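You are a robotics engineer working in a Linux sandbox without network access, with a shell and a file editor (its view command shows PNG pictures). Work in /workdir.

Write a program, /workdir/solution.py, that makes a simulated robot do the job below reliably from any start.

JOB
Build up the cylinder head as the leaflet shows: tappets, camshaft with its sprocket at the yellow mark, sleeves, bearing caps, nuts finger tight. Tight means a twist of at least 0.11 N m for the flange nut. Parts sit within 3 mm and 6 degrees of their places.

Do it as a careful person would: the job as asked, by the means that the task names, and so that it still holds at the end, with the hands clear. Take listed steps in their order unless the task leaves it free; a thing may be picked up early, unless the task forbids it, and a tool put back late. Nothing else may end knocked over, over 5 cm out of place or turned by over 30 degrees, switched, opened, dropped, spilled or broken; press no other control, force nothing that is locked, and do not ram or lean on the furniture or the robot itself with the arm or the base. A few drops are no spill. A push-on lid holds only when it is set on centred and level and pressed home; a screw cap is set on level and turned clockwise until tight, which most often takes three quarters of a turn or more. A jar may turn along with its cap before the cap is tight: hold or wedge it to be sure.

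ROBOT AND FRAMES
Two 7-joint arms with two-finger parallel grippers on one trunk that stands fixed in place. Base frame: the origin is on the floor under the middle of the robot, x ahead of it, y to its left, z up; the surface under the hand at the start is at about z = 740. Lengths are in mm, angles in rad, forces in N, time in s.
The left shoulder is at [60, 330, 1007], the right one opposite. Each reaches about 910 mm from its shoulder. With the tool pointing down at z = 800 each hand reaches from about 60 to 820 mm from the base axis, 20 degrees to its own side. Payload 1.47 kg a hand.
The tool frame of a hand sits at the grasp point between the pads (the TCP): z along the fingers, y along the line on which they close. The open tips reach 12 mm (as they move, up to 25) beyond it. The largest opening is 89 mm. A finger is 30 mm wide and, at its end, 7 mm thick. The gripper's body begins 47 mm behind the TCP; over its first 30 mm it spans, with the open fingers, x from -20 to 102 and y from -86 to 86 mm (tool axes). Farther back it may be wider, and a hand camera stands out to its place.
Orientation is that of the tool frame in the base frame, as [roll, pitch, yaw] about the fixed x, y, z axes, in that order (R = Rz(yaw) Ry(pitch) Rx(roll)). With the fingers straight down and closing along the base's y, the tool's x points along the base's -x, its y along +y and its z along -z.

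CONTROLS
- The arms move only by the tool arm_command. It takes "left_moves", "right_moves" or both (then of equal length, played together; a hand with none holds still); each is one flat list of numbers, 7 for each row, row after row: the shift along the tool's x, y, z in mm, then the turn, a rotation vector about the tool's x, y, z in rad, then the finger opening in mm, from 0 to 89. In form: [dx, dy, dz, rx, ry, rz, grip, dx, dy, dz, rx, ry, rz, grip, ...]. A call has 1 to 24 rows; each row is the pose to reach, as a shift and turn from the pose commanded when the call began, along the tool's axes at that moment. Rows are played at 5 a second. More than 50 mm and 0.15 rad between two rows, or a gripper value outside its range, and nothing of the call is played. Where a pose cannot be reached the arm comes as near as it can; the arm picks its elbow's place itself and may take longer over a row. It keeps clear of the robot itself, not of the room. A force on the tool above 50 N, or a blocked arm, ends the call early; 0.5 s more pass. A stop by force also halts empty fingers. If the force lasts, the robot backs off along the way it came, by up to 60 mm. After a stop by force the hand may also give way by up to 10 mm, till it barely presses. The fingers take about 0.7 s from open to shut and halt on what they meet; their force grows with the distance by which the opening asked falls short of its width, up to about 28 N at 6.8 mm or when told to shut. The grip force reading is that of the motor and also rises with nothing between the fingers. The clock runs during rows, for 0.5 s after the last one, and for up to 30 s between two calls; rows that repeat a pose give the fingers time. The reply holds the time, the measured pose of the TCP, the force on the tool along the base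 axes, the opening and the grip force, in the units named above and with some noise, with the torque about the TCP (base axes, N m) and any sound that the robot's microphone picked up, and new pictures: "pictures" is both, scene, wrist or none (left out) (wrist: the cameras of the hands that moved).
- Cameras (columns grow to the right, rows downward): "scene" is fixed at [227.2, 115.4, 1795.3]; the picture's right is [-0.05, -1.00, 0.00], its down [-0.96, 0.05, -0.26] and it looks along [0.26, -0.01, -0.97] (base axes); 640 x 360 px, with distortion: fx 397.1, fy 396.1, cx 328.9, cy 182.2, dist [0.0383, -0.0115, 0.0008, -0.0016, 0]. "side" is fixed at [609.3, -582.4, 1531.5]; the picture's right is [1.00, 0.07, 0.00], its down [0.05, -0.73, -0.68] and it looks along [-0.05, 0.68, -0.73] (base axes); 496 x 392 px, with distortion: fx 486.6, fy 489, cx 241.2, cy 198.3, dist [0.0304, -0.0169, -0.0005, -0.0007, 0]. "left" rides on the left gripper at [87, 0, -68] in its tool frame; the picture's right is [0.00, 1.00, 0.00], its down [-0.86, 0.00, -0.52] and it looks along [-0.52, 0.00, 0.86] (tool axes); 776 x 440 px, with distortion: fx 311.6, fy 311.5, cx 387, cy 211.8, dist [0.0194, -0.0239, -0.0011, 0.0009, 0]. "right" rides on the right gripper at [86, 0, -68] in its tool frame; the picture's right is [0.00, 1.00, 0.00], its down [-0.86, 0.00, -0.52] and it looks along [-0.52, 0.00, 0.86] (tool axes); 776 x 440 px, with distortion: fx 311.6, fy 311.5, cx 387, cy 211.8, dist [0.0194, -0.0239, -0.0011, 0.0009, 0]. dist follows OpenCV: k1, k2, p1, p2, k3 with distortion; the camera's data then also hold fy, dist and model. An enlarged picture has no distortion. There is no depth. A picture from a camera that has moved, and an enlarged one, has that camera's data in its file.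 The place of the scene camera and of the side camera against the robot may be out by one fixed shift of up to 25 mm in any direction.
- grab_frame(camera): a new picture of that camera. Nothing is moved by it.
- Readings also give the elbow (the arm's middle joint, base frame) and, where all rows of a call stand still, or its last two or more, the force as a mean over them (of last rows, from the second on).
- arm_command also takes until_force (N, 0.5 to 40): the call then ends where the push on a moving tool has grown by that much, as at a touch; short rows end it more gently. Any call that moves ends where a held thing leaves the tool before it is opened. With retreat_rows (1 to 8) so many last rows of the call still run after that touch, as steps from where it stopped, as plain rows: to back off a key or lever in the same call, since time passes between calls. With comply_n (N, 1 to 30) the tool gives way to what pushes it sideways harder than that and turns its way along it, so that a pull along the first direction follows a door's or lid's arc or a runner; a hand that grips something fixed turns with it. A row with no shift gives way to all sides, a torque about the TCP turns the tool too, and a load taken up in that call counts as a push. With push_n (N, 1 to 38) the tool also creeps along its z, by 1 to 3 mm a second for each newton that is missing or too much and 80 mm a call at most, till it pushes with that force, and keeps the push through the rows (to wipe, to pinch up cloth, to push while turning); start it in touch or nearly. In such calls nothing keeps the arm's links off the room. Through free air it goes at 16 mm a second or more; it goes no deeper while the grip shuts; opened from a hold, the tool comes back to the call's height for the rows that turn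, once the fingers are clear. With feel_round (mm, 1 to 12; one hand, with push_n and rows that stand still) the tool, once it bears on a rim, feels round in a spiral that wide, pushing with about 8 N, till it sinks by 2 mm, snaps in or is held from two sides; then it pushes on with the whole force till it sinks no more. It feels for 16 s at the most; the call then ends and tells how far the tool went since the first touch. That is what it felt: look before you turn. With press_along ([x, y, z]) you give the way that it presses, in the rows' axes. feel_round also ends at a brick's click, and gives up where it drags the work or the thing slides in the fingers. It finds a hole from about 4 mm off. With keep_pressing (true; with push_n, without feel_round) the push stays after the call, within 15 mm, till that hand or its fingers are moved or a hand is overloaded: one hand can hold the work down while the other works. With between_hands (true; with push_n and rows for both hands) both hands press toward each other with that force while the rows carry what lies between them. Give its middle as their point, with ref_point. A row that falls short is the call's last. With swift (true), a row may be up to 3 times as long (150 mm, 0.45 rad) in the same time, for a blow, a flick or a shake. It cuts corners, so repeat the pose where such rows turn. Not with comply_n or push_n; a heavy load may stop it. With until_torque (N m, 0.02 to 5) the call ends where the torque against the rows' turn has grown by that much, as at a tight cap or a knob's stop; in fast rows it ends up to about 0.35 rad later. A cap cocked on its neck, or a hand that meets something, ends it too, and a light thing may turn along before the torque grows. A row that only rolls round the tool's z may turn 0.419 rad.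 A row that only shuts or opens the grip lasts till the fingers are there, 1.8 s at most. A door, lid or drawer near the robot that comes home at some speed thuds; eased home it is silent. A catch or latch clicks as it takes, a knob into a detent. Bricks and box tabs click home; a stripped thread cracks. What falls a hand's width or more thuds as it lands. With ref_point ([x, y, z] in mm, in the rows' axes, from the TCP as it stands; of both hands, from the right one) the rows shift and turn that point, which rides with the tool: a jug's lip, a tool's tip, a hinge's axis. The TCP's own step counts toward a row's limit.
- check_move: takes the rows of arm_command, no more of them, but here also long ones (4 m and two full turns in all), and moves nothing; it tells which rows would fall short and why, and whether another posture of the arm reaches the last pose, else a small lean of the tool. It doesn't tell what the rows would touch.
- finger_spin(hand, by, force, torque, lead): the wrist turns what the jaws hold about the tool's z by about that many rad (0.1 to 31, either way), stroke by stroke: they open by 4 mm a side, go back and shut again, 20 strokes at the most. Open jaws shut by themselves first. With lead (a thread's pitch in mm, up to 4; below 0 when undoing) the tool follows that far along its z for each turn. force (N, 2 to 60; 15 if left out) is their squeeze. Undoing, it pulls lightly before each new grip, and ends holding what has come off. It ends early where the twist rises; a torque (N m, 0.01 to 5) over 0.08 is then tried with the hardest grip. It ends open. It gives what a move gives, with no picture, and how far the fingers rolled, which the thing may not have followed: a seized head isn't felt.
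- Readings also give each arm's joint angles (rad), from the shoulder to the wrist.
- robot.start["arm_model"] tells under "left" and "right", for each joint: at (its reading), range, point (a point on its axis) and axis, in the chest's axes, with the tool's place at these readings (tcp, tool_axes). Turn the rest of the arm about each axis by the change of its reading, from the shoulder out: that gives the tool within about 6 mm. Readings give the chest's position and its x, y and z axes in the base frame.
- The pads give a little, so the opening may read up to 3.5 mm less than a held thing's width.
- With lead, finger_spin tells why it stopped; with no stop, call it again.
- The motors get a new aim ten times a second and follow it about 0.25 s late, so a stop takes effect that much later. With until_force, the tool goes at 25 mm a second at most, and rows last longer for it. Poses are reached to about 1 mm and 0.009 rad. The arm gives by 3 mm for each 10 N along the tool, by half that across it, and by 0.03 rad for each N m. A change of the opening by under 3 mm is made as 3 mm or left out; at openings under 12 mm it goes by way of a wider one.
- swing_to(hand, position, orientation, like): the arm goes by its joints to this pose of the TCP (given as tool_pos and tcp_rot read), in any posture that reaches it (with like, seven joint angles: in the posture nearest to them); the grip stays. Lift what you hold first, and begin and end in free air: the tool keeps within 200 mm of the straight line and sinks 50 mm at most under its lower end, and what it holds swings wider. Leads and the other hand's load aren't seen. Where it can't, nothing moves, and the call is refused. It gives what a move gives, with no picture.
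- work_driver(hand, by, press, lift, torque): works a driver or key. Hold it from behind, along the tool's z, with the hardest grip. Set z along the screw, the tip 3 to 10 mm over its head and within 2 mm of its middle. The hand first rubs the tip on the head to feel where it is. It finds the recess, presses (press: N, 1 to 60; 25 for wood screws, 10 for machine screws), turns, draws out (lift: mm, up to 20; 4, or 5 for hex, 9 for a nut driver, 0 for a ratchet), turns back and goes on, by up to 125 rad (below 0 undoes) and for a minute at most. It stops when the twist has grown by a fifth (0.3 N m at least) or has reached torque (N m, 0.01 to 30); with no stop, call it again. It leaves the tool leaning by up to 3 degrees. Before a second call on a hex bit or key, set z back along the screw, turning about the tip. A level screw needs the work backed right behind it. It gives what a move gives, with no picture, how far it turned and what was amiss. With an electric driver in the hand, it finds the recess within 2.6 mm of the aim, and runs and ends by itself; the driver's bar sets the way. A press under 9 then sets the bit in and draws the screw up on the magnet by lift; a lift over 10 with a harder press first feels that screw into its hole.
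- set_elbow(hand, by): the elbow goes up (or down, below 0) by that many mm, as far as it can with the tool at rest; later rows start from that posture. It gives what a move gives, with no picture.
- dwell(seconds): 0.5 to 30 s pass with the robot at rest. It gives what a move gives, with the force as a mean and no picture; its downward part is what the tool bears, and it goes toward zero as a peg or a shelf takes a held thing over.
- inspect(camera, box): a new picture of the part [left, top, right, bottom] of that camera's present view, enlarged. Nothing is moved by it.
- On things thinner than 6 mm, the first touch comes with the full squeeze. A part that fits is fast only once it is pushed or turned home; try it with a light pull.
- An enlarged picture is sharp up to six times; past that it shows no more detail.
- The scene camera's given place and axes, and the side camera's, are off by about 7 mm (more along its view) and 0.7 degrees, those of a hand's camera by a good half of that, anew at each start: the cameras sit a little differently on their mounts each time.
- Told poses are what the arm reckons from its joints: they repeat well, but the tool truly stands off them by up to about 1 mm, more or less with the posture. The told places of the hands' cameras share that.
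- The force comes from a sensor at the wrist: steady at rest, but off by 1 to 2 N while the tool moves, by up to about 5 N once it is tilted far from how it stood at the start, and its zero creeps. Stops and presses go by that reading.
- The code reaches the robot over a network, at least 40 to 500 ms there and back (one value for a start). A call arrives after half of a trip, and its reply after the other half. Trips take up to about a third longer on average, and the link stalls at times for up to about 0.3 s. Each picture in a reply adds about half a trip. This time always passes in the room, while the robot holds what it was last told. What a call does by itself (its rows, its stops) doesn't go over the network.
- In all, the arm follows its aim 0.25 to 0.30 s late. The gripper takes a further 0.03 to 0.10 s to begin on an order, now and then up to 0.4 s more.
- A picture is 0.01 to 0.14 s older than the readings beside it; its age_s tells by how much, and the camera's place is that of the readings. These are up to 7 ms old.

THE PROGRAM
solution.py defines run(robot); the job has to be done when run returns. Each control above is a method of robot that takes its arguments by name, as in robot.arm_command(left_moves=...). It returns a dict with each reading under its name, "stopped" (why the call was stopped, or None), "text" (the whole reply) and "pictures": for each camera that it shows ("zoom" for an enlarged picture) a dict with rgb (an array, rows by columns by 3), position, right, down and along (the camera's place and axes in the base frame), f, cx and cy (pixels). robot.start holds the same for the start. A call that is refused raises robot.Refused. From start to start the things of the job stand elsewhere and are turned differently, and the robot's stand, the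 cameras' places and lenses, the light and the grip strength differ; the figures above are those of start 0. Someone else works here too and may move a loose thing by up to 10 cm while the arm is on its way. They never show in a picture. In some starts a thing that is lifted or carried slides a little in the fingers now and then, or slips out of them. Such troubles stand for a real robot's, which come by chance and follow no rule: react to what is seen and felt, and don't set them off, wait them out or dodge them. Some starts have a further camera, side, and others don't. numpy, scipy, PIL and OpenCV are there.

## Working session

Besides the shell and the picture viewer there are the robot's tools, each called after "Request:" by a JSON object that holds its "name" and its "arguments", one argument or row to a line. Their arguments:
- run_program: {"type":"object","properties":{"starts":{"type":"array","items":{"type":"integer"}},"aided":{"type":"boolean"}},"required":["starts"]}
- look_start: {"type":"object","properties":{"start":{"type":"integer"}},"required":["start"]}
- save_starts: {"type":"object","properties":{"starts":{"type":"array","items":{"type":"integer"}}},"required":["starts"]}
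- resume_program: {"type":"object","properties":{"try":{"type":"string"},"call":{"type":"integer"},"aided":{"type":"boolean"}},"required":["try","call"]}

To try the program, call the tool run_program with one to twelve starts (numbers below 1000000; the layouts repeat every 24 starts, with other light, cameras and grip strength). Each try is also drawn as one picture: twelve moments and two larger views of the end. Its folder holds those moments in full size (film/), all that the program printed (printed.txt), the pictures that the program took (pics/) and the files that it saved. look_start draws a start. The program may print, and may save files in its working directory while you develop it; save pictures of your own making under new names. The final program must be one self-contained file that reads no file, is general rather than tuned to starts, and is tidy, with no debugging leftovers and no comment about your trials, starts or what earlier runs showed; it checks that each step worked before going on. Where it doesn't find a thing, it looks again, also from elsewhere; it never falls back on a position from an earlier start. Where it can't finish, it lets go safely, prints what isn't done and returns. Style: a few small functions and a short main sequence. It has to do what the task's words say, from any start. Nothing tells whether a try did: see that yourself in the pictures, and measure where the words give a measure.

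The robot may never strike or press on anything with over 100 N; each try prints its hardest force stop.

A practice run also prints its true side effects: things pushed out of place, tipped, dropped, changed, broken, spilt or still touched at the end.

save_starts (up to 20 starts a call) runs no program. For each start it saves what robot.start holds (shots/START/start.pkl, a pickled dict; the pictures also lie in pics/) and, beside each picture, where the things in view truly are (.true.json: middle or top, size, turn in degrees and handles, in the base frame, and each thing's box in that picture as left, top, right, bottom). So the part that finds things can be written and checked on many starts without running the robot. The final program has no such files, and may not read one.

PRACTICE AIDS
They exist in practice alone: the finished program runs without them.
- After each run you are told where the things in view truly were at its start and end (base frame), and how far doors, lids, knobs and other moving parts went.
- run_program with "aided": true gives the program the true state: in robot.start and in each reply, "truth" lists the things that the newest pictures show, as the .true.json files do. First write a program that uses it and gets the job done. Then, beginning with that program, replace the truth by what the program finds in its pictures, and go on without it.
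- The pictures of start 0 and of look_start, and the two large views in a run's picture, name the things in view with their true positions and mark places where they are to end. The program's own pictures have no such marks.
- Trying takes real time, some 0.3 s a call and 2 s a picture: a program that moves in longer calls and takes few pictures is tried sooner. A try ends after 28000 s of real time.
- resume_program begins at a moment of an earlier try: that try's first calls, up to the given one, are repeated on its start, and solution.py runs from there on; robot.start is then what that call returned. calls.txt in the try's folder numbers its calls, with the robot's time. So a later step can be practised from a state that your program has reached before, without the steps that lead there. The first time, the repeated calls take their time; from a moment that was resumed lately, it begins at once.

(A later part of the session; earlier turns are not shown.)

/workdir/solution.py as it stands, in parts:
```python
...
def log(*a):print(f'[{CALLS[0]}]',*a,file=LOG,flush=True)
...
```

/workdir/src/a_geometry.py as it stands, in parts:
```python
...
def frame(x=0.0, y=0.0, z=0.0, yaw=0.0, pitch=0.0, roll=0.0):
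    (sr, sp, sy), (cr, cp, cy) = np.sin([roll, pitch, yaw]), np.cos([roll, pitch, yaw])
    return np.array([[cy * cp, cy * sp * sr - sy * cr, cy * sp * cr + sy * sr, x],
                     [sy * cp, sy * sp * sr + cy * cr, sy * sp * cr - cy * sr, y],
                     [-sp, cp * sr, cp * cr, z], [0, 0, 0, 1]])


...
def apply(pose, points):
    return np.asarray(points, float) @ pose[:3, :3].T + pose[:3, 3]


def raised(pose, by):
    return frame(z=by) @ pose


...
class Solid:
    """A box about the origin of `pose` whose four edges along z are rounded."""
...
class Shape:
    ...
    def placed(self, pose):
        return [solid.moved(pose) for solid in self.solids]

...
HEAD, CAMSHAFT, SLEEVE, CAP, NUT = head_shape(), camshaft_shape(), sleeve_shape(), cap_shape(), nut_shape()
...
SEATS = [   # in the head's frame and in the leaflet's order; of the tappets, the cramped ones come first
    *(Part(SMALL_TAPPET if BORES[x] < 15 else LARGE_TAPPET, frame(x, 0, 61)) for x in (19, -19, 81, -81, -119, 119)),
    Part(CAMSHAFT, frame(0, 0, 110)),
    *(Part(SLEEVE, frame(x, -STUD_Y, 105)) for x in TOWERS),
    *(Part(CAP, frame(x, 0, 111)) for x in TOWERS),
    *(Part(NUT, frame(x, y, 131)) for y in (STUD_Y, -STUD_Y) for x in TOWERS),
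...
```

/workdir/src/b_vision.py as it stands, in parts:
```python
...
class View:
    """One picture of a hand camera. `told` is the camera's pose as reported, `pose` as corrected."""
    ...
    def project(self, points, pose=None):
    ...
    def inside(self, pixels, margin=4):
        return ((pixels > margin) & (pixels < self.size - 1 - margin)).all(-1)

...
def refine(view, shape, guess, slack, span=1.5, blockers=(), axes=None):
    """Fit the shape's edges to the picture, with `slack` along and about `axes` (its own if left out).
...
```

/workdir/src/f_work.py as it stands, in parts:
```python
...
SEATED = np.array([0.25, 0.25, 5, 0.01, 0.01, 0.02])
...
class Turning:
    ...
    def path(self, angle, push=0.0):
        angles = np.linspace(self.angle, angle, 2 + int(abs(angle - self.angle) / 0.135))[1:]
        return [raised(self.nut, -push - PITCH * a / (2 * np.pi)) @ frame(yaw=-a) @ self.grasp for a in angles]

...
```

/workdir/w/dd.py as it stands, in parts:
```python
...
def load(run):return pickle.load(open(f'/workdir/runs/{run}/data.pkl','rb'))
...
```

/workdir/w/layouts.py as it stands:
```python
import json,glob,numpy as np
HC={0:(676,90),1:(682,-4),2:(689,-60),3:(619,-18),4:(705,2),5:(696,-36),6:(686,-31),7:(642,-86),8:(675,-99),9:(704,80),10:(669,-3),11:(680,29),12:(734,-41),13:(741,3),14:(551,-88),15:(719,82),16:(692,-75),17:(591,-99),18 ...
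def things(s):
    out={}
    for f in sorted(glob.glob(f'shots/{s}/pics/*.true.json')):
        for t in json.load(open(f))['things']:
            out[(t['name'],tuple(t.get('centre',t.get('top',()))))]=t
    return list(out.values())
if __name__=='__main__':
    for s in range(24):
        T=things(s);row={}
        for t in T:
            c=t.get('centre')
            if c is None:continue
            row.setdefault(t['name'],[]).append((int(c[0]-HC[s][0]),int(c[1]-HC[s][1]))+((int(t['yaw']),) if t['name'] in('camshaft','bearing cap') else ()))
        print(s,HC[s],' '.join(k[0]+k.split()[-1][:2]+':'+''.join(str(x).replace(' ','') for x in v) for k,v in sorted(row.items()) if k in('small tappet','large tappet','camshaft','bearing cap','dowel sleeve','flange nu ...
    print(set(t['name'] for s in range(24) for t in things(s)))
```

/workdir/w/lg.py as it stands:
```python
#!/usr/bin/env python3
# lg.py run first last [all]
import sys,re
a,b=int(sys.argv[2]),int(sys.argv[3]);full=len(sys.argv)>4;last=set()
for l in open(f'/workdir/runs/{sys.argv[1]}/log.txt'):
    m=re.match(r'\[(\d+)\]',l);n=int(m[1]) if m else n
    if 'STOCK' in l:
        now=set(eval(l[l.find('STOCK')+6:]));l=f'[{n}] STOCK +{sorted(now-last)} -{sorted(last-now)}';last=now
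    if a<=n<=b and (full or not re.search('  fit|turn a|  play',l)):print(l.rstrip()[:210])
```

```bash
cd /workdir && cat w/dd.py w/d4.py w/x_drop.py w/plan1.py; ls runs/027_start14 | head -70 | tr '\n' ' '
```

```text
import sys;exec(open('/workdir/w/plan1.py').read().split("if __name__")[0].replace('def search_for(*a):pass',''))
DEBUG=lambda *a:0
SH={s.name:s for s in(SMALL_TAPPET,LARGE_TAPPET,SLEEVE,CAP,NUT,CAMSHAFT)}
def load(run):return pickle.load(open(f'/workdir/runs/{run}/data.pkl','rb'))
def rgb(d):return cv2.imdecode(d['png'],1)
def view(d):
    v=View(dict(d['pic'],rgb=rgb(d)),d['corr']);v.fingers=[s.moved(d['tool']) for s in finger_solids(d['gap'])];v.raw=rgb(d);return v
def cell_of(run,st):
    r=R();r.start=pickle.load(open(f'shots/{int(run.split("start")[1])%24}/start.pkl','rb'));c=Cell(r);c.head=st['head']
    c.loose=[Part(SH[n],p) for n,p in st['loose']];c.mounted=[Part(SH[n],p) for n,p in st['mounted']];c.rest=[Solid(*s) for s in st['rest']];c.free_places=st['free']
    for h in c.hands:h.head=c.head
    return c
def dots(im,v,pts,col=(0,255,0),k=1):
    for u in v.project(pts):
        if abs(u).max()<3000:cv2.circle(im,(int((u[0]*k+(k-1)/2)*16),int((u[1]*k+(k-1)/2)*16)),14,col,-1,cv2.LINE_AA,4)
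    return im
def mont(ims,cols,f='w/a.png'):
    ims=list(ims);ims+=[ims[0]*0]*(-len(ims)%cols);cv2.imwrite(f,np.vstack([np.hstack(ims[i:i+cols]) for i in range(0,len(ims),cols)]))
RUNS=[f'029_start{s}' for s in(9,13,15,16,17,19,23,3)]
exec(open('w/dd.py').read())
import re
# plan for landed tappets from truth-like poses
for f in sys.argv[1:]:
  for r,st,name,pose,t in pickle.load(open(f,'rb')):
    if pose is None:continue
    c=cell_of(r,st);D0=load(r)[0]['state'];c.found=[Part(SH[n],p) for n,p in D0['loose']];q=Part(SH[name],pose)
    if 'tappet' in name:c.loose=[p for p in c.found if distance_to(p.solids)(q.middle[None])[0]>25 or p.shape is CAMSHAFT];c.loose.remove(min([p for p in c.loose if p.shape is q.shape],key=lambda p:apart(p.pose,pose)))
    c.loose.append(q);t0=time.time();row=[]
    for k in range(4):
        pl=plan_righting(c,q)
        if not pl:row.append('NONE');break
        g=apply(inv(pl.grasp.pose),q.shape.middle(np.eye(4)))
        row.append(f"{pl.hand.side[0]} w{pl.grasp.width:.0f}{'E' if abs(pl.grasp.pose[2,1])>.5 else ''} b({g[0]:.0f},{tip_length(pl.grasp.width)-g[2]:.0f}) {np.degrees(angles_of(pl.start@pl.grasp.pose)).astype(int)}>{np.degrees(angles_of(pl.goal@pl.grasp.pose)).astype(int)[1:]} d{pl.drop} z{pl.goal[2,2]:.0f}")
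        c.loose.remove(q);q=Part(q.shape,pl.goal);c.loose.append(q)
        if q.upright:break
    print(r[9:],name[:3],apply(inv(c.head),t['centre']).astype(int),t['tilt'],' | '.join(row),apply(inv(c.head),q.middle)[:2].astype(int),'t%.0f'%(time.time()-t0),flush=True)

DATA=[]
def keep(kind,hand,view,**k):
    DATA.append(dict(kind=kind,side=hand.side,pic={a:b for a,b in view.picture.items() if a!='rgb'},png=cv2.imencode('.png',view.picture['rgb'])[1],corr=view.correction,tool=hand.pose,gap=hand.gap,head=hand.head,truth=ROBOT[0].last.get('truth'),**k))
def state(cell):return dict(head=cell.head,loose=[(p.shape.name,p.pose) for p in cell.loose],mounted=[(p.shape.name,p.pose) for p in cell.mounted],rest=[(s.pose,s.half,s.radius) for s in cell.rest],free=list(cell.free_places))
PARTS=('small tappet','large tappet','dowel sleeve','bearing cap','flange nut','camshaft')
def lookouts(cell,kind,before=None):
    seen={}
    for n,(x,y) in enumerate(LOOKOUTS[:4]):
        hand=cell.clear_for(cell.hands[int(x>0)]);hand.travel(hand.camera_over(apply(cell.head,[x,y,0]),340))
        keep(kind,hand,hand.look(),n=n,state=state(cell))
        for t in DATA[-1]['truth']:
            if t['name'] in PARTS:
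                key=(t['name'],tuple(t['centre']));seen[key]=t
                if before and not any(k[0]==key[0] and norm(np.subtract(k[1],key[1]))<3 for k in before) and t['centre'][2]>700:
                    t['new']=1;keep('zoom',hand,hand.look(np.array(t['centre']),380 if t['name']=='camshaft' else 130),n=n,target=t)
    return seen
def closeups(cell,seen):
    for t in sorted(seen.values(),key=lambda t:t['centre'][1]):
        if t.get('new'):
            p=np.array(t['centre']);print('LANDED',t['name'],apply(inv(cell.head),p).round(),t['tilt'])
            hand=cell.clear_for(cell.hands[int(p[1]<0)])
            for x in(-60,60):
                hand.travel(hand.camera_over(np.r_[p[:2],BENCH]+cell.head[:3,0]*x,300));keep('close',hand,hand.look(p,380 if t['name']=='camshaft' else 130),target=t)
def drop(cell,seat):
    for _ in range(3):
        try:
            plan=choose(cell,seat);hand=plan.hand;cell.clear_for(hand).park()
        except Trouble:return
        try:pick(cell,plan);break
        except Trouble:plan.goal=plan.start;set_down(cell,plan)
    else:return
    goal=raised(plan.goal,HANDLING[seat.shape].entry+10)@inv(plan.held)
    goals=(*hand.way_up(hand.pose),*hand.way_up(goal)[::-1],goal)
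    path=[p for a,b in zip((hand.aim,*goals),goals) for p in line(a,b,30.)]
    k=int(RNG.integers(2,len(path)-2));log('TESTDROP',seat.shape.name,k,len(path),apply(inv(cell.head),(path[k]@plan.held)[:3,3]))
    if k>20:hand.play(path[:k-15]);path=path[k-15:];k=15
    hand.play(path[:k+2],[hand.grip]*(k-1)+[min(89,hand.gap+9)]*3)
    hand.set_grip(min(89,plan.grasp.width+15));hand.move(raised(hand.aim,20))
def run(robot):
    robot=ROBOT[0]=Counting(robot);cell=Cell(robot)
    try:
        get_ready(cell);before=lookouts(cell,'ref')
        if PROTO=='B':
            for seat in SEATS[:7]:mount(cell,seat)
            before=lookouts(cell,'mid')
        cell.lost=lambda:[];cell.misses=lambda s:False
        for seat in (SEATS[:6] if PROTO=='A' else SEATS[7:]):drop(cell,seat)
        seen=lookouts(cell,'now',before);closeups(cell,seen)
        if PROTO=='A':
            globals()['plan_clearing']=lambda *a:None
            drop(cell,SEATS[6]);closeups(cell,lookouts(cell,'cam',seen))
    except Trouble:log(traceback.format_exc())
    finally:pickle.dump(DATA,open('data.pkl','wb'))
    print('real %.0f s'%(time.time()-T0))
import sys,time,pickle,glob;sys.path.insert(0,'w')
for f in sorted(glob.glob('src/[a-z]_*.py')):exec(open(f).read())
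import layouts
np.set_printoptions(precision=1,suppress=True,linewidth=170)
NAME={'small tappet':SMALL_TAPPET,'large tappet':LARGE_TAPPET,'dowel sleeve':SLEEVE,'bearing cap':CAP,'flange nut':NUT,'camshaft':CAMSHAFT}
class R:pass
def make(s):
    r=R();r.start=pickle.load(open(f'shots/{s}/start.pkl','rb'));c=Cell(r)
    for t in layouts.things(s):
        if t['name'] in NAME:
            p=frame(*t['centre'][:2],BENCH,np.radians(t['yaw']))
            if t['name']=='camshaft':p=p@frame(-15.5,0,34);c.rest=[x.moved(p) for x in CAMSHAFT_REST];yaw=t['yaw']
            if t['name']=='flange nut':p=p@frame(yaw=np.pi/6)
            c.note(Part(NAME[t['name']],p))
    c.head=frame(*layouts.HC[s],BENCH,np.radians(-90+(yaw+90)*.6));return c if s!=22 else (setattr(c,'head',frame(766.7,-19.2,BENCH,np.radians(-93.9))) or c)
def search_for(*a):pass
if __name__=='__main__':
  for s in map(int,sys.argv[1:]):
    c=make(s);row=[];t=time.time()
    for seat in SEATS:
        for leg in range(4):
            try:pl=choose(c,seat)
            except Trouble as e:
                row.append(seat.shape.name[:3]+':NONE('+str(e)[-8:]+')');ps=[p for p in c.loose if p.shape is seat.shape]
                if ps:c.loose.remove(ps[0])
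                break
            cost=plan_move(c,pl.part,pl.goal if pl.on_bench else c.head@seat.pose,HANDLING[pl.part.shape])[0]
            a,b=[np.degrees(angles_of(x@pl.grasp.pose)) for x in(pl.start,pl.goal)];c.loose.remove(pl.part)
            pl.held=inv(pl.grasp.pose);pl.hand.aim=raised(pl.start@pl.grasp.pose,20);way=plan_way(c,pl,raised(pl.goal,25 if pl.on_bench else HANDLING[seat.shape].entry+10)@pl.grasp.pose)
            W='[%s k%.0f]'%(' '.join('%.0f'%((way[int(k*(len(way)-1))]@pl.held)[2,3]-BENCH) for k in(0,.33,.66,1)),min(map(pl.hand.comfort,way)))
            row.append(f"{'*'*int(pl.on_bench)}{pl.part.shape.name[:2]}:{pl.hand.side[0]}{max(abs(a[:2])):.0f}d{pl.drop}c{cost:.0f}"+W)
            if not pl.on_bench:
                if seat.shape is SLEEVE:
                    g=plan_press(c,seat)[1];row[-1]+='P'+('NONE' if g is None else '%.0f'%np.degrees(angles_of(g.pose)[1]))
                break
            c.loose.append(Part(pl.part.shape,pl.goal))
        c.mounted.append(seat)
    print(s,' '.join(row),'t%.0f'%(time.time()-t),flush=True)
calls.txt cp08.pkl cp09.pkl cp10.pkl cp11.pkl cp12.pkl cp13.pkl cp14.pkl cp15.pkl film.png log.txt printed.txt solution.py v0211_see_held.jpg v0211_see_held.pkl v0212_see_head.jpg v0212_see_head.pkl v0222_see_head.jpg v0222_see_head.pkl v0235_see_head.jpg v0235_see_head.pkl v0235_see_seated.jpg v0235_see_seated.pkl v0246_see_held.jpg v0246_see_held.pkl v0247_see_head.jpg v0247_see_head.pkl v0254_see_head.jpg v0254_see_head.pkl v0268_see_head.jpg v0268_see_head.pkl v0268_see_seated.jpg v0268_see_seated.pkl v0280_see_held.jpg v0280_see_held.pkl v0281_see_head.jpg v0281_see_head.pkl v0288_see_head.jpg v0288_see_head.pkl v0299_see_held.jpg v0299_see_held.pkl v0300_see_head.jpg v0300_see_head.pkl v0307_see_head.jpg v0307_see_head.pkl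 v0307_see_seated.jpg v0307_see_seated.pkl v0319_see_held.jpg v0319_see_held.pkl v0320_see_head.jpg v0320_see_head.pkl v0405_see_head.jpg v0405_see_head.pkl v0417_see_held.jpg v0417_see_held.pkl v0418_see_head.jpg v0418_see_head.pkl v0504_see_head.jpg v0504_see_head.pkl v0517_see_held.jpg v0517_see_held.pkl v0518_see_head.jpg v0518_see_head.pkl v0603_see_head.jpg v0603_see_head.pkl v0616_see_held.jpg v0616_see_held.pkl v0617_see_head.jpg v0617_see_head.pkl v0703_see_head.jpg 
```

```bash
cd /workdir && cat > w/s1.py <<'EOF'
exec(open('w/dd.py').read())
import re,os,collections
def vload(f):
    d=pickle.load(open(f,'rb'));v=View(dict(d['pic'],rgb=cv2.imdecode(d['png'],1)),d['corr']);v.fingers=[Solid(*s) for s in d['fingers']];return v,d
res=collections.defaultdict(list)
for run in sys.argv[1:]:
    L=open(f'runs/{run}/log.txt').read();cps=[(int(c),int(n)) for n,c in re.findall(r'CHECKPOINT (\d+) call (\d+)',L)]
    for call in sorted({int(c) for c in re.findall(r'\[(\d+)\] SEATED',L)}):
        f=f'runs/{run}/v{call:04d}_see_head.pkl'
        if not os.path.exists(f):continue
        n=next((n for c,n in cps if c==call),None)
        if n is None:continue
        v,d=vload(f);head=d['pose']
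        for k,seat in enumerate(SEATS):
            if k<n-1 or (k>=n and not (seat.shape is SEATS[n-1].shape or seat.shape is SEATS[min(n,14)].shape or k<6)):continue
            if not v.inside(v.project(apply(head@seat.pose,seat.shape.edges[::7,:3]))).mean()>(.5 if seat.shape is CAMSHAFT else .95):continue
            bl=HEAD.placed(head)+[s for p in SEATS[:min(n,k)] for s in p.shape.placed(head@p.pose)]
            fits=[refine(v,seat.shape,raised(head@seat.pose,by)@frame(yaw=t),SEATED*[1,1,1,1,1,8 if seat.shape is NUT else 1],1.5,bl) for by in(0,4,8,14) for t in (seat.shape.turns if seat.shape is NUT else [0])]
            pose,sc=max(fits,key=lambda f:f[1]);res[seat.shape.name,k<n].append('%.2f/%.0f'%(sc,(pose-head@seat.pose)[2,3]))
for k in sorted(res):print(k,' '.join(sorted(res[k])))
EOF
export OMP_NUM_THREADS=1; (python3 w/s1.py 027_start14 028_start22 028_start12 028_start21 > w/s1a.txt 2>&1 &); python3 w/s1.py 028_start20 024_start1 024_start2 025_start11 025_start18; sleep 20; cat w/s1a.txt
```

```text
('bearing cap', True) 0.73/-0 0.79/-0
('camshaft', True) 0.52/-0 0.52/0 0.57/-0 0.59/1 0.61/1
('large tappet', False) 0.27/6 0.29/11 0.35/7 0.36/12 0.80/1 0.83/0 0.85/0 0.91/-0
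('large tappet', True) 0.71/0 0.83/1 0.88/0 0.91/1 0.94/1 0.96/1 0.96/1
('nut', False) 0.00/0 0.23/14 0.30/3 0.31/-0
('nut', True) 0.57/-0 0.65/0 0.72/0
('sleeve', False) 0.00/0 0.00/0 0.00/0 0.00/0 0.39/7 0.41/4 0.42/5 0.42/9 0.47/-3 0.55/14
('sleeve', True) 0.78/-0 0.79/-0 0.81/-1 0.86/0 0.88/2 0.89/0 0.90/-0
('small tappet', False) 0.32/14 0.83/0 0.84/1 0.85/0 0.85/1 0.86/1 0.88/1 0.92/0
('small tappet', True) 0.72/0 0.83/0 0.87/1
('bearing cap', True) 0.76/-1 0.87/0 0.91/-1 0.92/0
('camshaft', True) 0.58/0
('large tappet', False) 0.30/4
('large tappet', True) 0.72/0 0.76/0 0.80/0 0.86/-2 0.89/-0 0.92/1 0.94/-2
('nut', False) 0.26/-4 0.31/8 0.34/3 0.38/3 0.43/-3 0.46/9
('nut', True) 0.82/0 0.88/-0 0.88/0 0.93/0
('sleeve', False) 0.00/0 0.54/6
('sleeve', True) 0.83/-0 0.89/-0 0.95/-0 0.96/0
('small tappet', False) 0.33/12 0.42/11
('small tappet', True) 0.60/1 0.84/1 0.86/0 0.91/0 0.91/1 0.97/-0 0.97/-0
```

```bash
cd /workdir && grep -h -A8 "PRESSED" runs/02[4-8]*/log.txt | grep -E "PRESSED|SEATED" | awk '{printf "%s %s; ", $2,$3} END{print ""}'; grep -h "home \[" runs/028*/log.txt | cut -c1-60 | tr '\n' ';' | cut -c1-2500; python3 w/lg.py 028_start22 110 160 all | cut -c1-190
```

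```text
PRESSED 0.47; SEATED 0.56; PRESSED -9.15; SEATED 0.55; PRESSED -inf; SEATED 3.14; PRESSED 0.98; SEATED 0.73; PRESSED -0.14; SEATED 0.85; PRESSED 0.62; SEATED -0.21; PRESSED -0.33; SEATED 0.83; PRESSED -9.71; SEATED 1.53; PRESSED -7.71; SEATED 1.48; PRESSED -8.98; SEATED 2.94; PRESSED 0.5; SEATED 0.07; PRESSED -1.85; SEATED 1.21; PRESSED -0.5; SEATED 0.03; PRESSED 2.2; SEATED 1.68; PRESSED 0.5; SEATED 0.28; PRESSED 0.1; SEATED -0.07; PRESSED 0.1; SEATED 0.18; PRESSED -0.4; SEATED -0.25; PRESSED 0.2; SEATED -0.34; PRESSED -0.3; SEATED -0.28; PRESSED -0.9; SEATED -0.2; PRESSED 0.8; SEATED 0.97; PRESSED 1.7; SEATED 0.76; PRESSED 1.3; SEATED 1.02; PRESSED 0.7; SEATED 0.14; PRESSED 1.5; SEATED -0.37; PRESSED 0.3; SEATED 0.51; 
[93] home [-0.12  0.19  4.36] tool axes [ 1.19 -0.15 -4.2 ];[111] home [-0.07 -0.24  8.  ] tool axes [ 3.7  -0.05 -7.1 ];[129] home [-0.27 -1.35  2.61] tool axes [-0.2  -0.15 -2.94];[148] home [ 0.   -0.16 13.42] tool axes [  4.83   0.02 -12.;[153] home [-0.42 -0.25 10.09] tool axes [ 3.62  0.45 -9.42];[72] home [-0.06 -0.21  4.96] tool axes [-0.29 -0.06 -4.96];[89] home [0.05 0.16 5.19] tool axes [-0.18 -0.06 -5.19];[107] home [ 0.68 -0.36  5.63] tool axes [-0.47  0.68 -5.63];[126] home [-0.05 -0.29  4.86] tool axes [ 0.24  0.03 -4.86];[144] home [ 0.24 -0.21  4.32] tool axes [-0.27  0.29 -4.32];[161] home [ 0.44 -0.16  4.07] tool axes [ 0.84 -0.32 -3.99];[179] home [ 0.17 -0.85  0.47] tool axes [ 0.85 -0.17 -0.47];[197] home [-0.46 -0.05  8.47] tool axes [-0.56  0.04 -8.47];[230] home [ 0.2   0.11 12.2 ] tool axes [  1.85   0.   -12.;[263] home [ 0.86 -0.03  0.34] tool axes [ 0.9   0.04 -0.23];[282] home [ 0.77 -0.57  0.79] tool axes [-0.46  0.76 -0.87];[116] home [-0.05 -0.16  7.77] tool axes [ 2.82  0.14 -7.24];[134] home [ 0.26 -0.87 10.92]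 tool axes [ 5.88  0.37 -9.24];[174] home [0.29 0.64 9.58] tool axes [ 3.87  0.02 -8.79];[192] home [-0.18 -0.    7.59] tool axes [ 1.72  0.2  -7.4 ];[68] home [-3.15 -1.6   2.89] tool axes [ 1.7   3.52 -2.37];[88] home [-0.07  0.74  9.24] tool axes [ 5.57 -0.25 -7.4 ];[107] home [ 0.05 -0.11  9.38] tool axes [ 2.94  0.11 -8.91];[151] home [-4.25  0.05  6.71] tool axes [ 1.48  3.9  -6.76];[192] home [ 0.36 -1.01  7.69] tool axes [ 4.34  0.19 -6.43];[233] home [ 0.13 -0.06 10.21] tool axes [ 3.65  0.14 -9.54];[298] home [-0.25  0.21  0.11] tool axes [ 0.19 -0.21 -0.19];[315] home [-0.17  0.12  8.14] tool axes [ 2.65 -0.02 -7.7 ];[355] home [-0.59 -0.05  4.18] tool axes [ 0.86  0.09 -4.13];[398] home [-1.03 -0.57  0.06] tool axes [-0.9   0.63 -0.41];[418] home [ 0.16  0.09 10.94] tool axes [ 5.76 -0.08 -9.3 ];[424] home [-0.14 -0.56 10.94] tool axes [ 5.58  0.59 -9.41];[430] home [-1.25 -0.45  3.94] tool axes [ 1.02  0.54 -4.  ];
[110]   fit see_head head d [ 0.59  0.31 -0.02 -0.01  0.   -0.07] score 0.89
[110]   fit see_seated small tappet d [ 0.1  -0.03  0.59  0.16  0.4   0.  ] score 0.84
[110]   fit see_seated small tappet d [ 0.07 -0.02 -3.24  0.12  0.33  0.  ] score 0.83
[110]   fit see_seated small tappet d [-0.02  0.06 -4.43 -0.15 -0.09 -0.  ] score 0.53
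[110]   fit see_seated small tappet d [ 0.04  0.1  -2.52 -0.33  0.09 -0.  ] score 0.17
[110] SEATED 0.59
[110] CHECKPOINT 3 call 110 t 355
[112] PICK large tappet left at [ 554.44 -126.39] [ -0. -25.  20.] -> [-81.   0.] [ -0. -25. -69.] drop 10 comfort 52 31 t 378
[115]     ident large tappet [544. -41. 754.] [0. 0. 1.] 0.81 107
[115]     ident nut [551. -33. 748.] [ 0.9 -0.2 -0.3] 0.47 146
[115] STOCK +[('lar', 544, -41)] -[('lar', 554, -126), ('sma', 572, 93)]
[115] TROUBLE in pick a part has been moved
[115] SETDOWN [ 554.44 -126.39  740.  ] hand [ 535.36 -132.7   816.47] 43.5 [([768.0, 0.0, 815.0], 0), ([544.0, -40.0, 754.0], 0), ([550.0, -257.0, 754.0], 0)]
[122]     ident small tappet [ 620. -104.  754.] [0. 0. 1.] 0.46 109
[122] STOCK +[] -[]
[122] AFTER [([768.0, 0.0, 815.0], 0), ([544.0, -40.0, 754.0], 0), ([550.0, -257.0, 754.0], 0)]
[124] PICK large tappet left at [544.48 -41.13] [ -0. -25.  40.] -> [-81.   0.] [ -0. -25. -69.] drop 10 comfort 57 31 t 423
[128]     ident nut [ 613. -102.  748.] [-1.   0.1 -0.3] 0.56 143
[128]     ident nut [625. -97. 748.] [-1.   0.  -0.3] 0.42 134
[128] STOCK +[('nut~-0', 613, -102)] -[]
[128] TROUBLE in pick a part has been moved
[128] SETDOWN [544.48 -41.13 740.  ] hand [530.56 -52.23 818.09] 43.5 [([768.0, 0.0, 815.0], 0), ([544.0, -40.0, 754.0], 0), ([550.0, -257.0, 754.0], 0)]
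[134] STOCK +[] -[]
[134] AFTER [([768.0, 0.0, 815.0], 0), ([544.0, -40.0, 754.0], 0), ([550.0, -257.0, 754.0], 0)]
[136] PICK large tappet left at [544.48 -41.13] [ -0. -25.  40.] -> [-81.   0.] [ -0. -25. -69.] drop 10 comfort 57 31 t 471
[138] STOCK +[] -[]
[141]   play settle l 2 err [0.97 1.27 0.19] z 802.0 F [ 0.  -0.5 -0.3] T [0.09 0.01 0.01] gap 43.5
[142]   play <genexpr> l 11 err [ 0.07  0.97 -0.91] z 775.9 F [-0.2 -0.3 -0.2] T [ 0.07 -0.01  0.01] gap 43.5
[147]   fit see_held large tappet d [ 0.15  0.53  0.   -0.03 -0.69 -0.03] score 0.81
[147]   fit see_held large tappet d [ 1.9   0.61 -0.94 -0.02  3.27 -0.  ] score 0.66
[147]   fit see_held large tappet d [ 0.1   0.13 -0.15 -0.03 -0.08 -0.04] score 0.58
[148]   fit see_head head d [-0.05  0.04  0.26  0.04  0.01  0.04] score 0.75
[150]   play <genexpr> l 6 err [-0.45 -0.05  2.61] z 849.5 F [ 0.1 -0.1 -0.9] T [ 0.08  0.04 -0.01] gap 32.8 stopped in row 6 (left hand): the force on the tool changed by as much as w
[151]   play feel_round l 2 err [-3.8  0.1 -5.9] z 843.6 F [ 0.4 -1.1 -0.4] T [0.05 0.03 0.01] gap 32.8 stopped in row 2 (left hand): it sank and bears again, or is held from two
[151] home [-4.25  0.05  6.71] tool axes [ 1.48  3.9  -6.76]
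[152] INSERTED joints [-0.38  1.26  1.18  1.22 -0.96  0.86 -0.52]
[155]   fit see_head head d [-0.15 -0.05  0.97 -0.01  0.02  0.06] score 0.88
[155]   fit see_seated large tappet d [-0.2  -0.05 -2.27  0.11 -0.49  0.  ] score 1.00
[155]   fit see_seated large tappet d [-0.11 -0.05 -3.24  0.12 -0.29  0.  ] score 0.89
[155]   fit see_seated large tappet d [ 0.04 -0.03 -0.93  0.06  0.13 -0.  ] score 0.55
[155]   fit see_seated large tappet d [ 0.15  0.03 -2.37 -0.02  0.34 -0.  ] score 0.52
[155] SEATED -2.27
[157]   fit see_head head d [ 0.01  0.55  0.07  0.02 -0.    0.02] score 0.85
[159]   play <genexpr> l 7 err [-0.01  0.41 -0.59] z 864.4 F [ 0.3 -0.2 -0.2] T [0.05 0.05 0.  ] gap 0.0
```

```bash
cd /workdir && python3 w/lg.py 028_start20 388 425 all | grep -v "  fit" | cut -c1-190 | tail -22; python3 w/lg.py 028_start20 478 497 all | grep -v "  fit" | cut -c1-190;  grep -h "TIGHT" runs/027*/log.txt runs/028*/log.txt; python3 w/lg.py 028_start22 440 480 all | grep -v "  fit" | cut -c1-190 | tail -22
```

```text
[389] STOCK +[] -[]
[393] STOCK +[] -[]
[398] STOCK +[] -[]
[400] PICK nut right at [ 591.16 -218.37] [ -0.  -0. -71.] -> [-50.  26.] [-0. -0. 61.] drop 0 comfort 49 81 t 1366
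[402] STOCK +[] -[]
[405]   play <genexpr> r 10 err [-0.07 -0.27 -0.14] z 769.8 F [-0.6  0.1 -1.6] T [-0.01 -0.1   0.03] gap 25.1
[413]   play <genexpr> r 5 err [ 0.22 -0.28  3.11] z 908.5 F [-0.3 -0.4 -1.8] T [ 0.04 -0.06  0.02] gap 12.9 stopped in row 4 (right hand): the force on the tool changed by as much as
[414] turn a 60.0 [510.44 -18.22 878.39] [510.59 -17.87 878.69] tw 0.05 [-3.6 -4.4  4.3] 12.9 28.1 False
[415]   play start_thread r 2 err [ 0.03 -0.23 -0.09] z 908.2 F [-1.8 -2.7 -1.1] T [-0.02 -0.07  0.03] gap 12.9
[416]   play start_thread r 3 err [ 0.13 -0.23 -3.99] z 908.3 F [ -0.5  -2.1 -11.7] T [-0.02 -0.11  0.01] gap 12.9
[416] pull 10.6 [ 0.13 -0.23  0.01]
[417]   play start_thread r 2 err [ 0.13 -0.13  0.01] z 908.3 F [-3.5 -5.  -5.1] T [-0.05  0.01  0.01] gap 12.9
[417] INSERTED joints [ 0.04  0.39  0.65  1.79 -0.27  1.06  0.77]
[419] turn a 60.0 [509.51 -18.57 878.09] [510.24 -18.37 878.27] tw -0.01 [-0.7 -0.3 -1.7] 12.9 27.6 False
[421] turn a 60.0 [509.73 -18.41 877.79] [510.17 -18.4  878.06] tw 0.00 [-0.5 -0.1 -1.7] 12.9 28.0 False
[423] turn a 60.0 [510.45 -18.47 877.39] [510.12 -18.41 877.85] tw 0.01 [-0.3 -0.4 -1.2] 12.9 27.8 False
[425] turn a 60.0 [509.94 -18.43 877.89] [510.09 -18.45 877.64] tw -0.01 [-0.3 -0.2 -1.5] 12.9 27.5 False
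[479] turn a 60.0 [509.73 -18.23 872.09] [508.86 -18.84 872.02] tw 0.00 [-0.3 -0.1 -1.5] 12.9 28.2 False
[481] turn a 60.0 [510.03 -18.47 871.69] [508.83 -18.85 871.81] tw -0.00 [-0.3 -0.3 -1.6] 12.9 27.3 False
[483] turn a 60.0 [509.43 -18.36 872.29] [508.8  -18.88 871.6 ] tw 0.02 [-0.2 -1.   1.3] 12.9 28.2 False
[485] turn a 60.0 [510.09 -18.37 871.79] [508.78 -18.98 871.39] tw 0.01 [ 0.  -0.2 -1.3] 12.9 28.2 False
[487]   play turn r 8 err [1.54 0.6  0.91] z 901.7 F [ 0.2 -0.5 -1.2] T [ 0.01 -0.01  0.05] gap 12.9 stopped in row 8 (right hand): the torque grew by the amount asked; the com
[487] turn a 57.5 [510.28 -18.45 871.89] [508.78 -19.   871.19] tw 0.05 [ 0.2 -0.5 -1.2] 12.9 27.8 True
[488] turn a 60.0 [510.1  -18.51 871.88] [508.78 -19.   871.19] tw 0.14 [ 2.8  1.5 -1.4] 13.3 28.3 False
[490] turn a 4.0 [509.77 -19.37 870.99] [509.06 -18.85 870.98] tw 0.26 [ 3.   0.2 -1.8] 13.3 27.4 False
[491] turn a 8.0 [509.63 -19.35 870.99] [509.06 -18.85 870.98] tw 0.24 [ 2.5  0.2 -1.8] 13.3 28.3 False
[492] turn a 12.0 [509.51 -19.3  870.99] [509.06 -18.85 870.98] tw 0.30 [ 2.8 -0.6 -1.6] 13.7 27.9 False
[493] turn a 16.0 [509.27 -19.42 870.99] [509.06 -18.85 870.98] tw 0.28 [ 2.  -0.6 -1.7] 13.7 28.0 False
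[493] TIGHT? 34 [0.13 0.25 0.23 0.29 0.27] free 0.009769728373984581 12.9 13.7
[496] SEATED -0.16
[496] CHECKPOINT 12 call 496 t 1950
[402] TIGHT? 34 [0.21 0.24 0.24 0.25 0.21] free 6.87615280263799e-05 12.9 14.4
[501] TIGHT? 35 [0.23 0.28 0.25 0.22 0.19] free -0.010126559674270043 12.9 14.4
[600] TIGHT? 34 [0.17 0.19 0.28 0.25 0.25] free -0.01127817045223353 12.9 14.1
[700] TIGHT? 35 [0.19 0.26 0.27 0.23 0.2 ] free -0.02195053818014938 12.9 14.4
[493] TIGHT? 34 [0.13 0.25 0.23 0.29 0.27] free 0.009769728373984581 12.9 13.7
[631] TIGHT? 34 [0.22 0.31 0.25 0.19 0.23] free 0.0019188899201841082 12.9 14.1
[766] TIGHT? 34 [0.16 0.23 0.28 0.29 0.26] free 0.029732913992802104 12.9 14.1
[442] STOCK +[] -[]
[442] AFTER [([563.0, 41.0, 746.0], 0), ([692.0, -255.0, 746.0], 0), ([784.0, -335.0, 746.0], 0), ([684.0, -300.0, 746.0], 0)]
[444] PICK nut left at [562.89  39.69] [ -0. -35.  50.] -> [-50.  26.] [ -0. -35.   6.] drop 0 comfort 54 38 t 1668
[446] STOCK +[] -[]
[449]   play settle l 2 err [-0.76 -0.68  0.14] z 798.6 F [ 0.4 -0.1 -0.2] T [0.04 0.06 0.01] gap 23.5
[450]   play <genexpr> l 11 err [-0.26 -0.68  0.34] z 773.8 F [ 0.4 -0.2  0. ] T [0.05 0.08 0.01] gap 23.5
[457]   play settle l 2 err [-0.22 -0.44  1.73] z 916.0 F [ 0.4 -0.4 -0.3] T [0.08 0.05 0.02] gap 12.8
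[458]   play <genexpr> l 5 err [ 0.08 -0.64  5.13] z 912.4 F [0.  0.  3.6] T [0.06 0.07 0.02] gap 12.8
[463]   play <genexpr> l 5 err [ 0.18 -0.64  5.47] z 912.5 F [ 0.8 -0.4  0.4] T [0.07 0.06 0.03] gap 12.8 stopped in row 5 (left hand): the force on the tool changed by as much as w
[464] turn a 60.0 [794.64  26.74 879.2 ] [796.02  26.87 879.08] tw 0.01 [-4.2  1.6  4.9] 12.8 27.3 False
[465]   play start_thread l 2 err [-1.23  0.07  0.41] z 912.7 F [-3.6  0.6  2.1] T [ 0.07  0.11 -0.02] gap 12.8
[466]   play start_thread l 3 err [-1.13  0.07 -3.69] z 912.6 F [-2.3 -0.1 -3.3] T [ 0.04  0.09 -0.03] gap 12.8
[466] pull 5.4 [-1.13  0.07  0.31]
[467]   play start_thread l 2 err [-1.13  0.07  0.31] z 912.6 F [-3.9  0.5 -0.3] T [ 0.07  0.17 -0.02] gap 12.8
[467] INSERTED joints [-2.69 -0.9   2.9   1.07  0.81  0.78 -1.06]
[469] turn a 60.0 [794.31  27.11 878.98] [795.63  26.92 878.66] tw 0.01 [-2.7  1.5  1.5] 13.2 27.4 False
[471] turn a 60.0 [794.18  27.38 879.  ] [795.36  27.07 878.45] tw 0.01 [-3.3  1.3  0.8] 13.2 28.0 False
[473] turn a 60.0 [793.65  27.67 878.79] [795.03  27.2  878.24] tw -0.01 [-3.1  1.2  0.9] 12.8 27.7 False
[475] turn a 60.0 [793.58  27.78 878.19] [794.72  27.32 878.03] tw -0.03 [-2.7  1.2  1.2] 13.2 27.7 False
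[477] turn a 60.0 [793.22  28.23 878.17] [794.45  27.44 877.83] tw -0.01 [-3.1  0.9  1.3] 13.2 28.0 False
[479] turn a 60.0 [793.1   28.38 878.37] [794.14  27.53 877.62] tw 0.00 [-2.5  1.   1.1] 12.8 28.2 False
```

```bash
cd /workdir && python3 w/lg.py 028_start22 450 464 all | cut -c1-170; python3 w/lg.py 028_start22 480 600 all | grep -v "  fit" | cut -c1-130 | awk 'NR%2==0' | head -30
```

```text
[450]   play <genexpr> l 11 err [-0.26 -0.68  0.34] z 773.8 F [ 0.4 -0.2  0. ] T [0.05 0.08 0.01] gap 23.5
[454]   fit see_held nut d [-0.38  1.32  0.01 -0.   -0.51 -0.11] score 0.69
[454]   fit see_held nut d [-0.69  1.31  0.48  0.02 -1.6  -0.07] score 0.73
[454]   fit see_held nut d [ 0.11  0.01 -0.09  0.01 -0.1  -0.03] score 0.75
[455]   fit see_head head d [ 0.59 -0.07 -1.23 -0.01 -0.01 -0.03] score 0.77
[457]   play settle l 2 err [-0.22 -0.44  1.73] z 916.0 F [ 0.4 -0.4 -0.3] T [0.08 0.05 0.02] gap 12.8
[458]   play <genexpr> l 5 err [ 0.08 -0.64  5.13] z 912.4 F [0.  0.  3.6] T [0.06 0.07 0.02] gap 12.8
[460]   fit see_held nut d [ 0.37 -0.    0.01  0.   -0.87  0.01] score 0.76
[460]   fit see_held nut d [-0.09 -0.01  0.54 -0.   -1.39 -0.  ] score 0.78
[460]   fit see_held nut d [-0.01 -0.    0.02 -0.   -0.04 -0.01] score 0.78
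[461]   fit see_head head d [ 0.55 -0.11 -1.07 -0.01 -0.01 -0.02] score 0.75
[463]   play <genexpr> l 5 err [ 0.18 -0.64  5.47] z 912.5 F [ 0.8 -0.4  0.4] T [0.07 0.06 0.03] gap 12.8 stopped in row 5 (left hand): the force on the tool changed by a
[464] turn a 60.0 [794.64  26.74 879.2 ] [796.02  26.87 879.08] tw 0.01 [-4.2  1.6  4.9] 12.8 27.3 False
[483] turn a 60.0 [792.93  29.14 877.76] [793.61  27.73 877.2 ] tw -0.02 [-3.3 -0.8  1.9] 12.8 27.9 False
[487] turn a 60.0 [792.86  28.88 877.79] [793.45  27.73 876.78] tw 0.03 [-2.   2.4  0.9] 12.8 27.9 False
[491] turn a 60.0 [792.85  29.15 877.26] [792.97  27.97 876.37] tw 0.02 [-2.6  0.1  2.2] 13.2 28.2 False
[494] TROUBLE in mount the fingers lost the nut
```

```bash
cd /workdir && python3 w/lg.py 028_start22 479 600 all | cut -c1-170 | head -30; tail -12 runs/028_start22/calls.txt | cut -c1-250; cat runs/028_start22/printed.txt | tail
```

```text
[479] turn a 60.0 [793.1   28.38 878.37] [794.14  27.53 877.62] tw 0.00 [-2.5  1.   1.1] 12.8 28.2 False
[481] turn a 60.0 [792.95  28.42 877.91] [793.89  27.63 877.41] tw -0.00 [-2.8  1.   1. ] 12.8 27.8 False
[483] turn a 60.0 [792.93  29.14 877.76] [793.61  27.73 877.2 ] tw -0.02 [-3.3 -0.8  1.9] 12.8 27.9 False
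[485] turn a 60.0 [793.23  28.62 877.28] [793.28  27.65 876.99] tw -0.06 [ 1.7  0.8 -0.3] 13.2 27.5 False
[487] turn a 60.0 [792.86  28.88 877.79] [793.45  27.73 876.78] tw 0.03 [-2.   2.4  0.9] 12.8 27.9 False
[489] turn a 60.0 [792.62  29.23 877.07] [793.25  27.97 876.58] tw -0.01 [-2.8  0.   1.4] 13.2 28.0 False
[491] turn a 60.0 [792.85  29.15 877.26] [792.97  27.97 876.37] tw 0.02 [-2.6  0.1  2.2] 13.2 28.2 False
[493] turn a 60.0 [793.19  30.59 880.09] [792.71  27.98 876.16] tw 0.01 [-2.8  1.7  5.1] 0.0 22.0 False
[494] TROUBLE in mount the fingers lost the nut
[495]   play move l 18 err [ 467.4 -355.  -158. ] z 962.0 F [ 0.5  0.1 -0.4] T [ 0.02  0.05 -0.01] gap 0.0 stopped in row 3 (left hand): the held thing left the tool; the
484 977.0 s arm_command
485 980.3 s arm_command
486 984.1 s arm_command
487 986.5 s arm_command
488 991.0 s arm_command
489 993.5 s arm_command
490 997.2 s arm_command
491 999.6 s arm_command
492 1003.4 s arm_command
493 1005.8 s arm_command
494 1010.0 s arm_command
495 1011.6 s arm_command
TROUBLE 115 pick a part has been moved
TROUBLE 128 pick a part has been moved
TROUBLE 258 pick a part has been moved
TROUBLE 438 pick a part has been moved
TROUBLE 494 mount the fingers lost the nut
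Stopped: the fingers lost the nut. Not done: nut, nut, nut, nut
The left hand is not clear: the left arm was stopped in row 3 (left hand): the held thing left the tool; the commanded pose is now the measured one
real 1958 s
```

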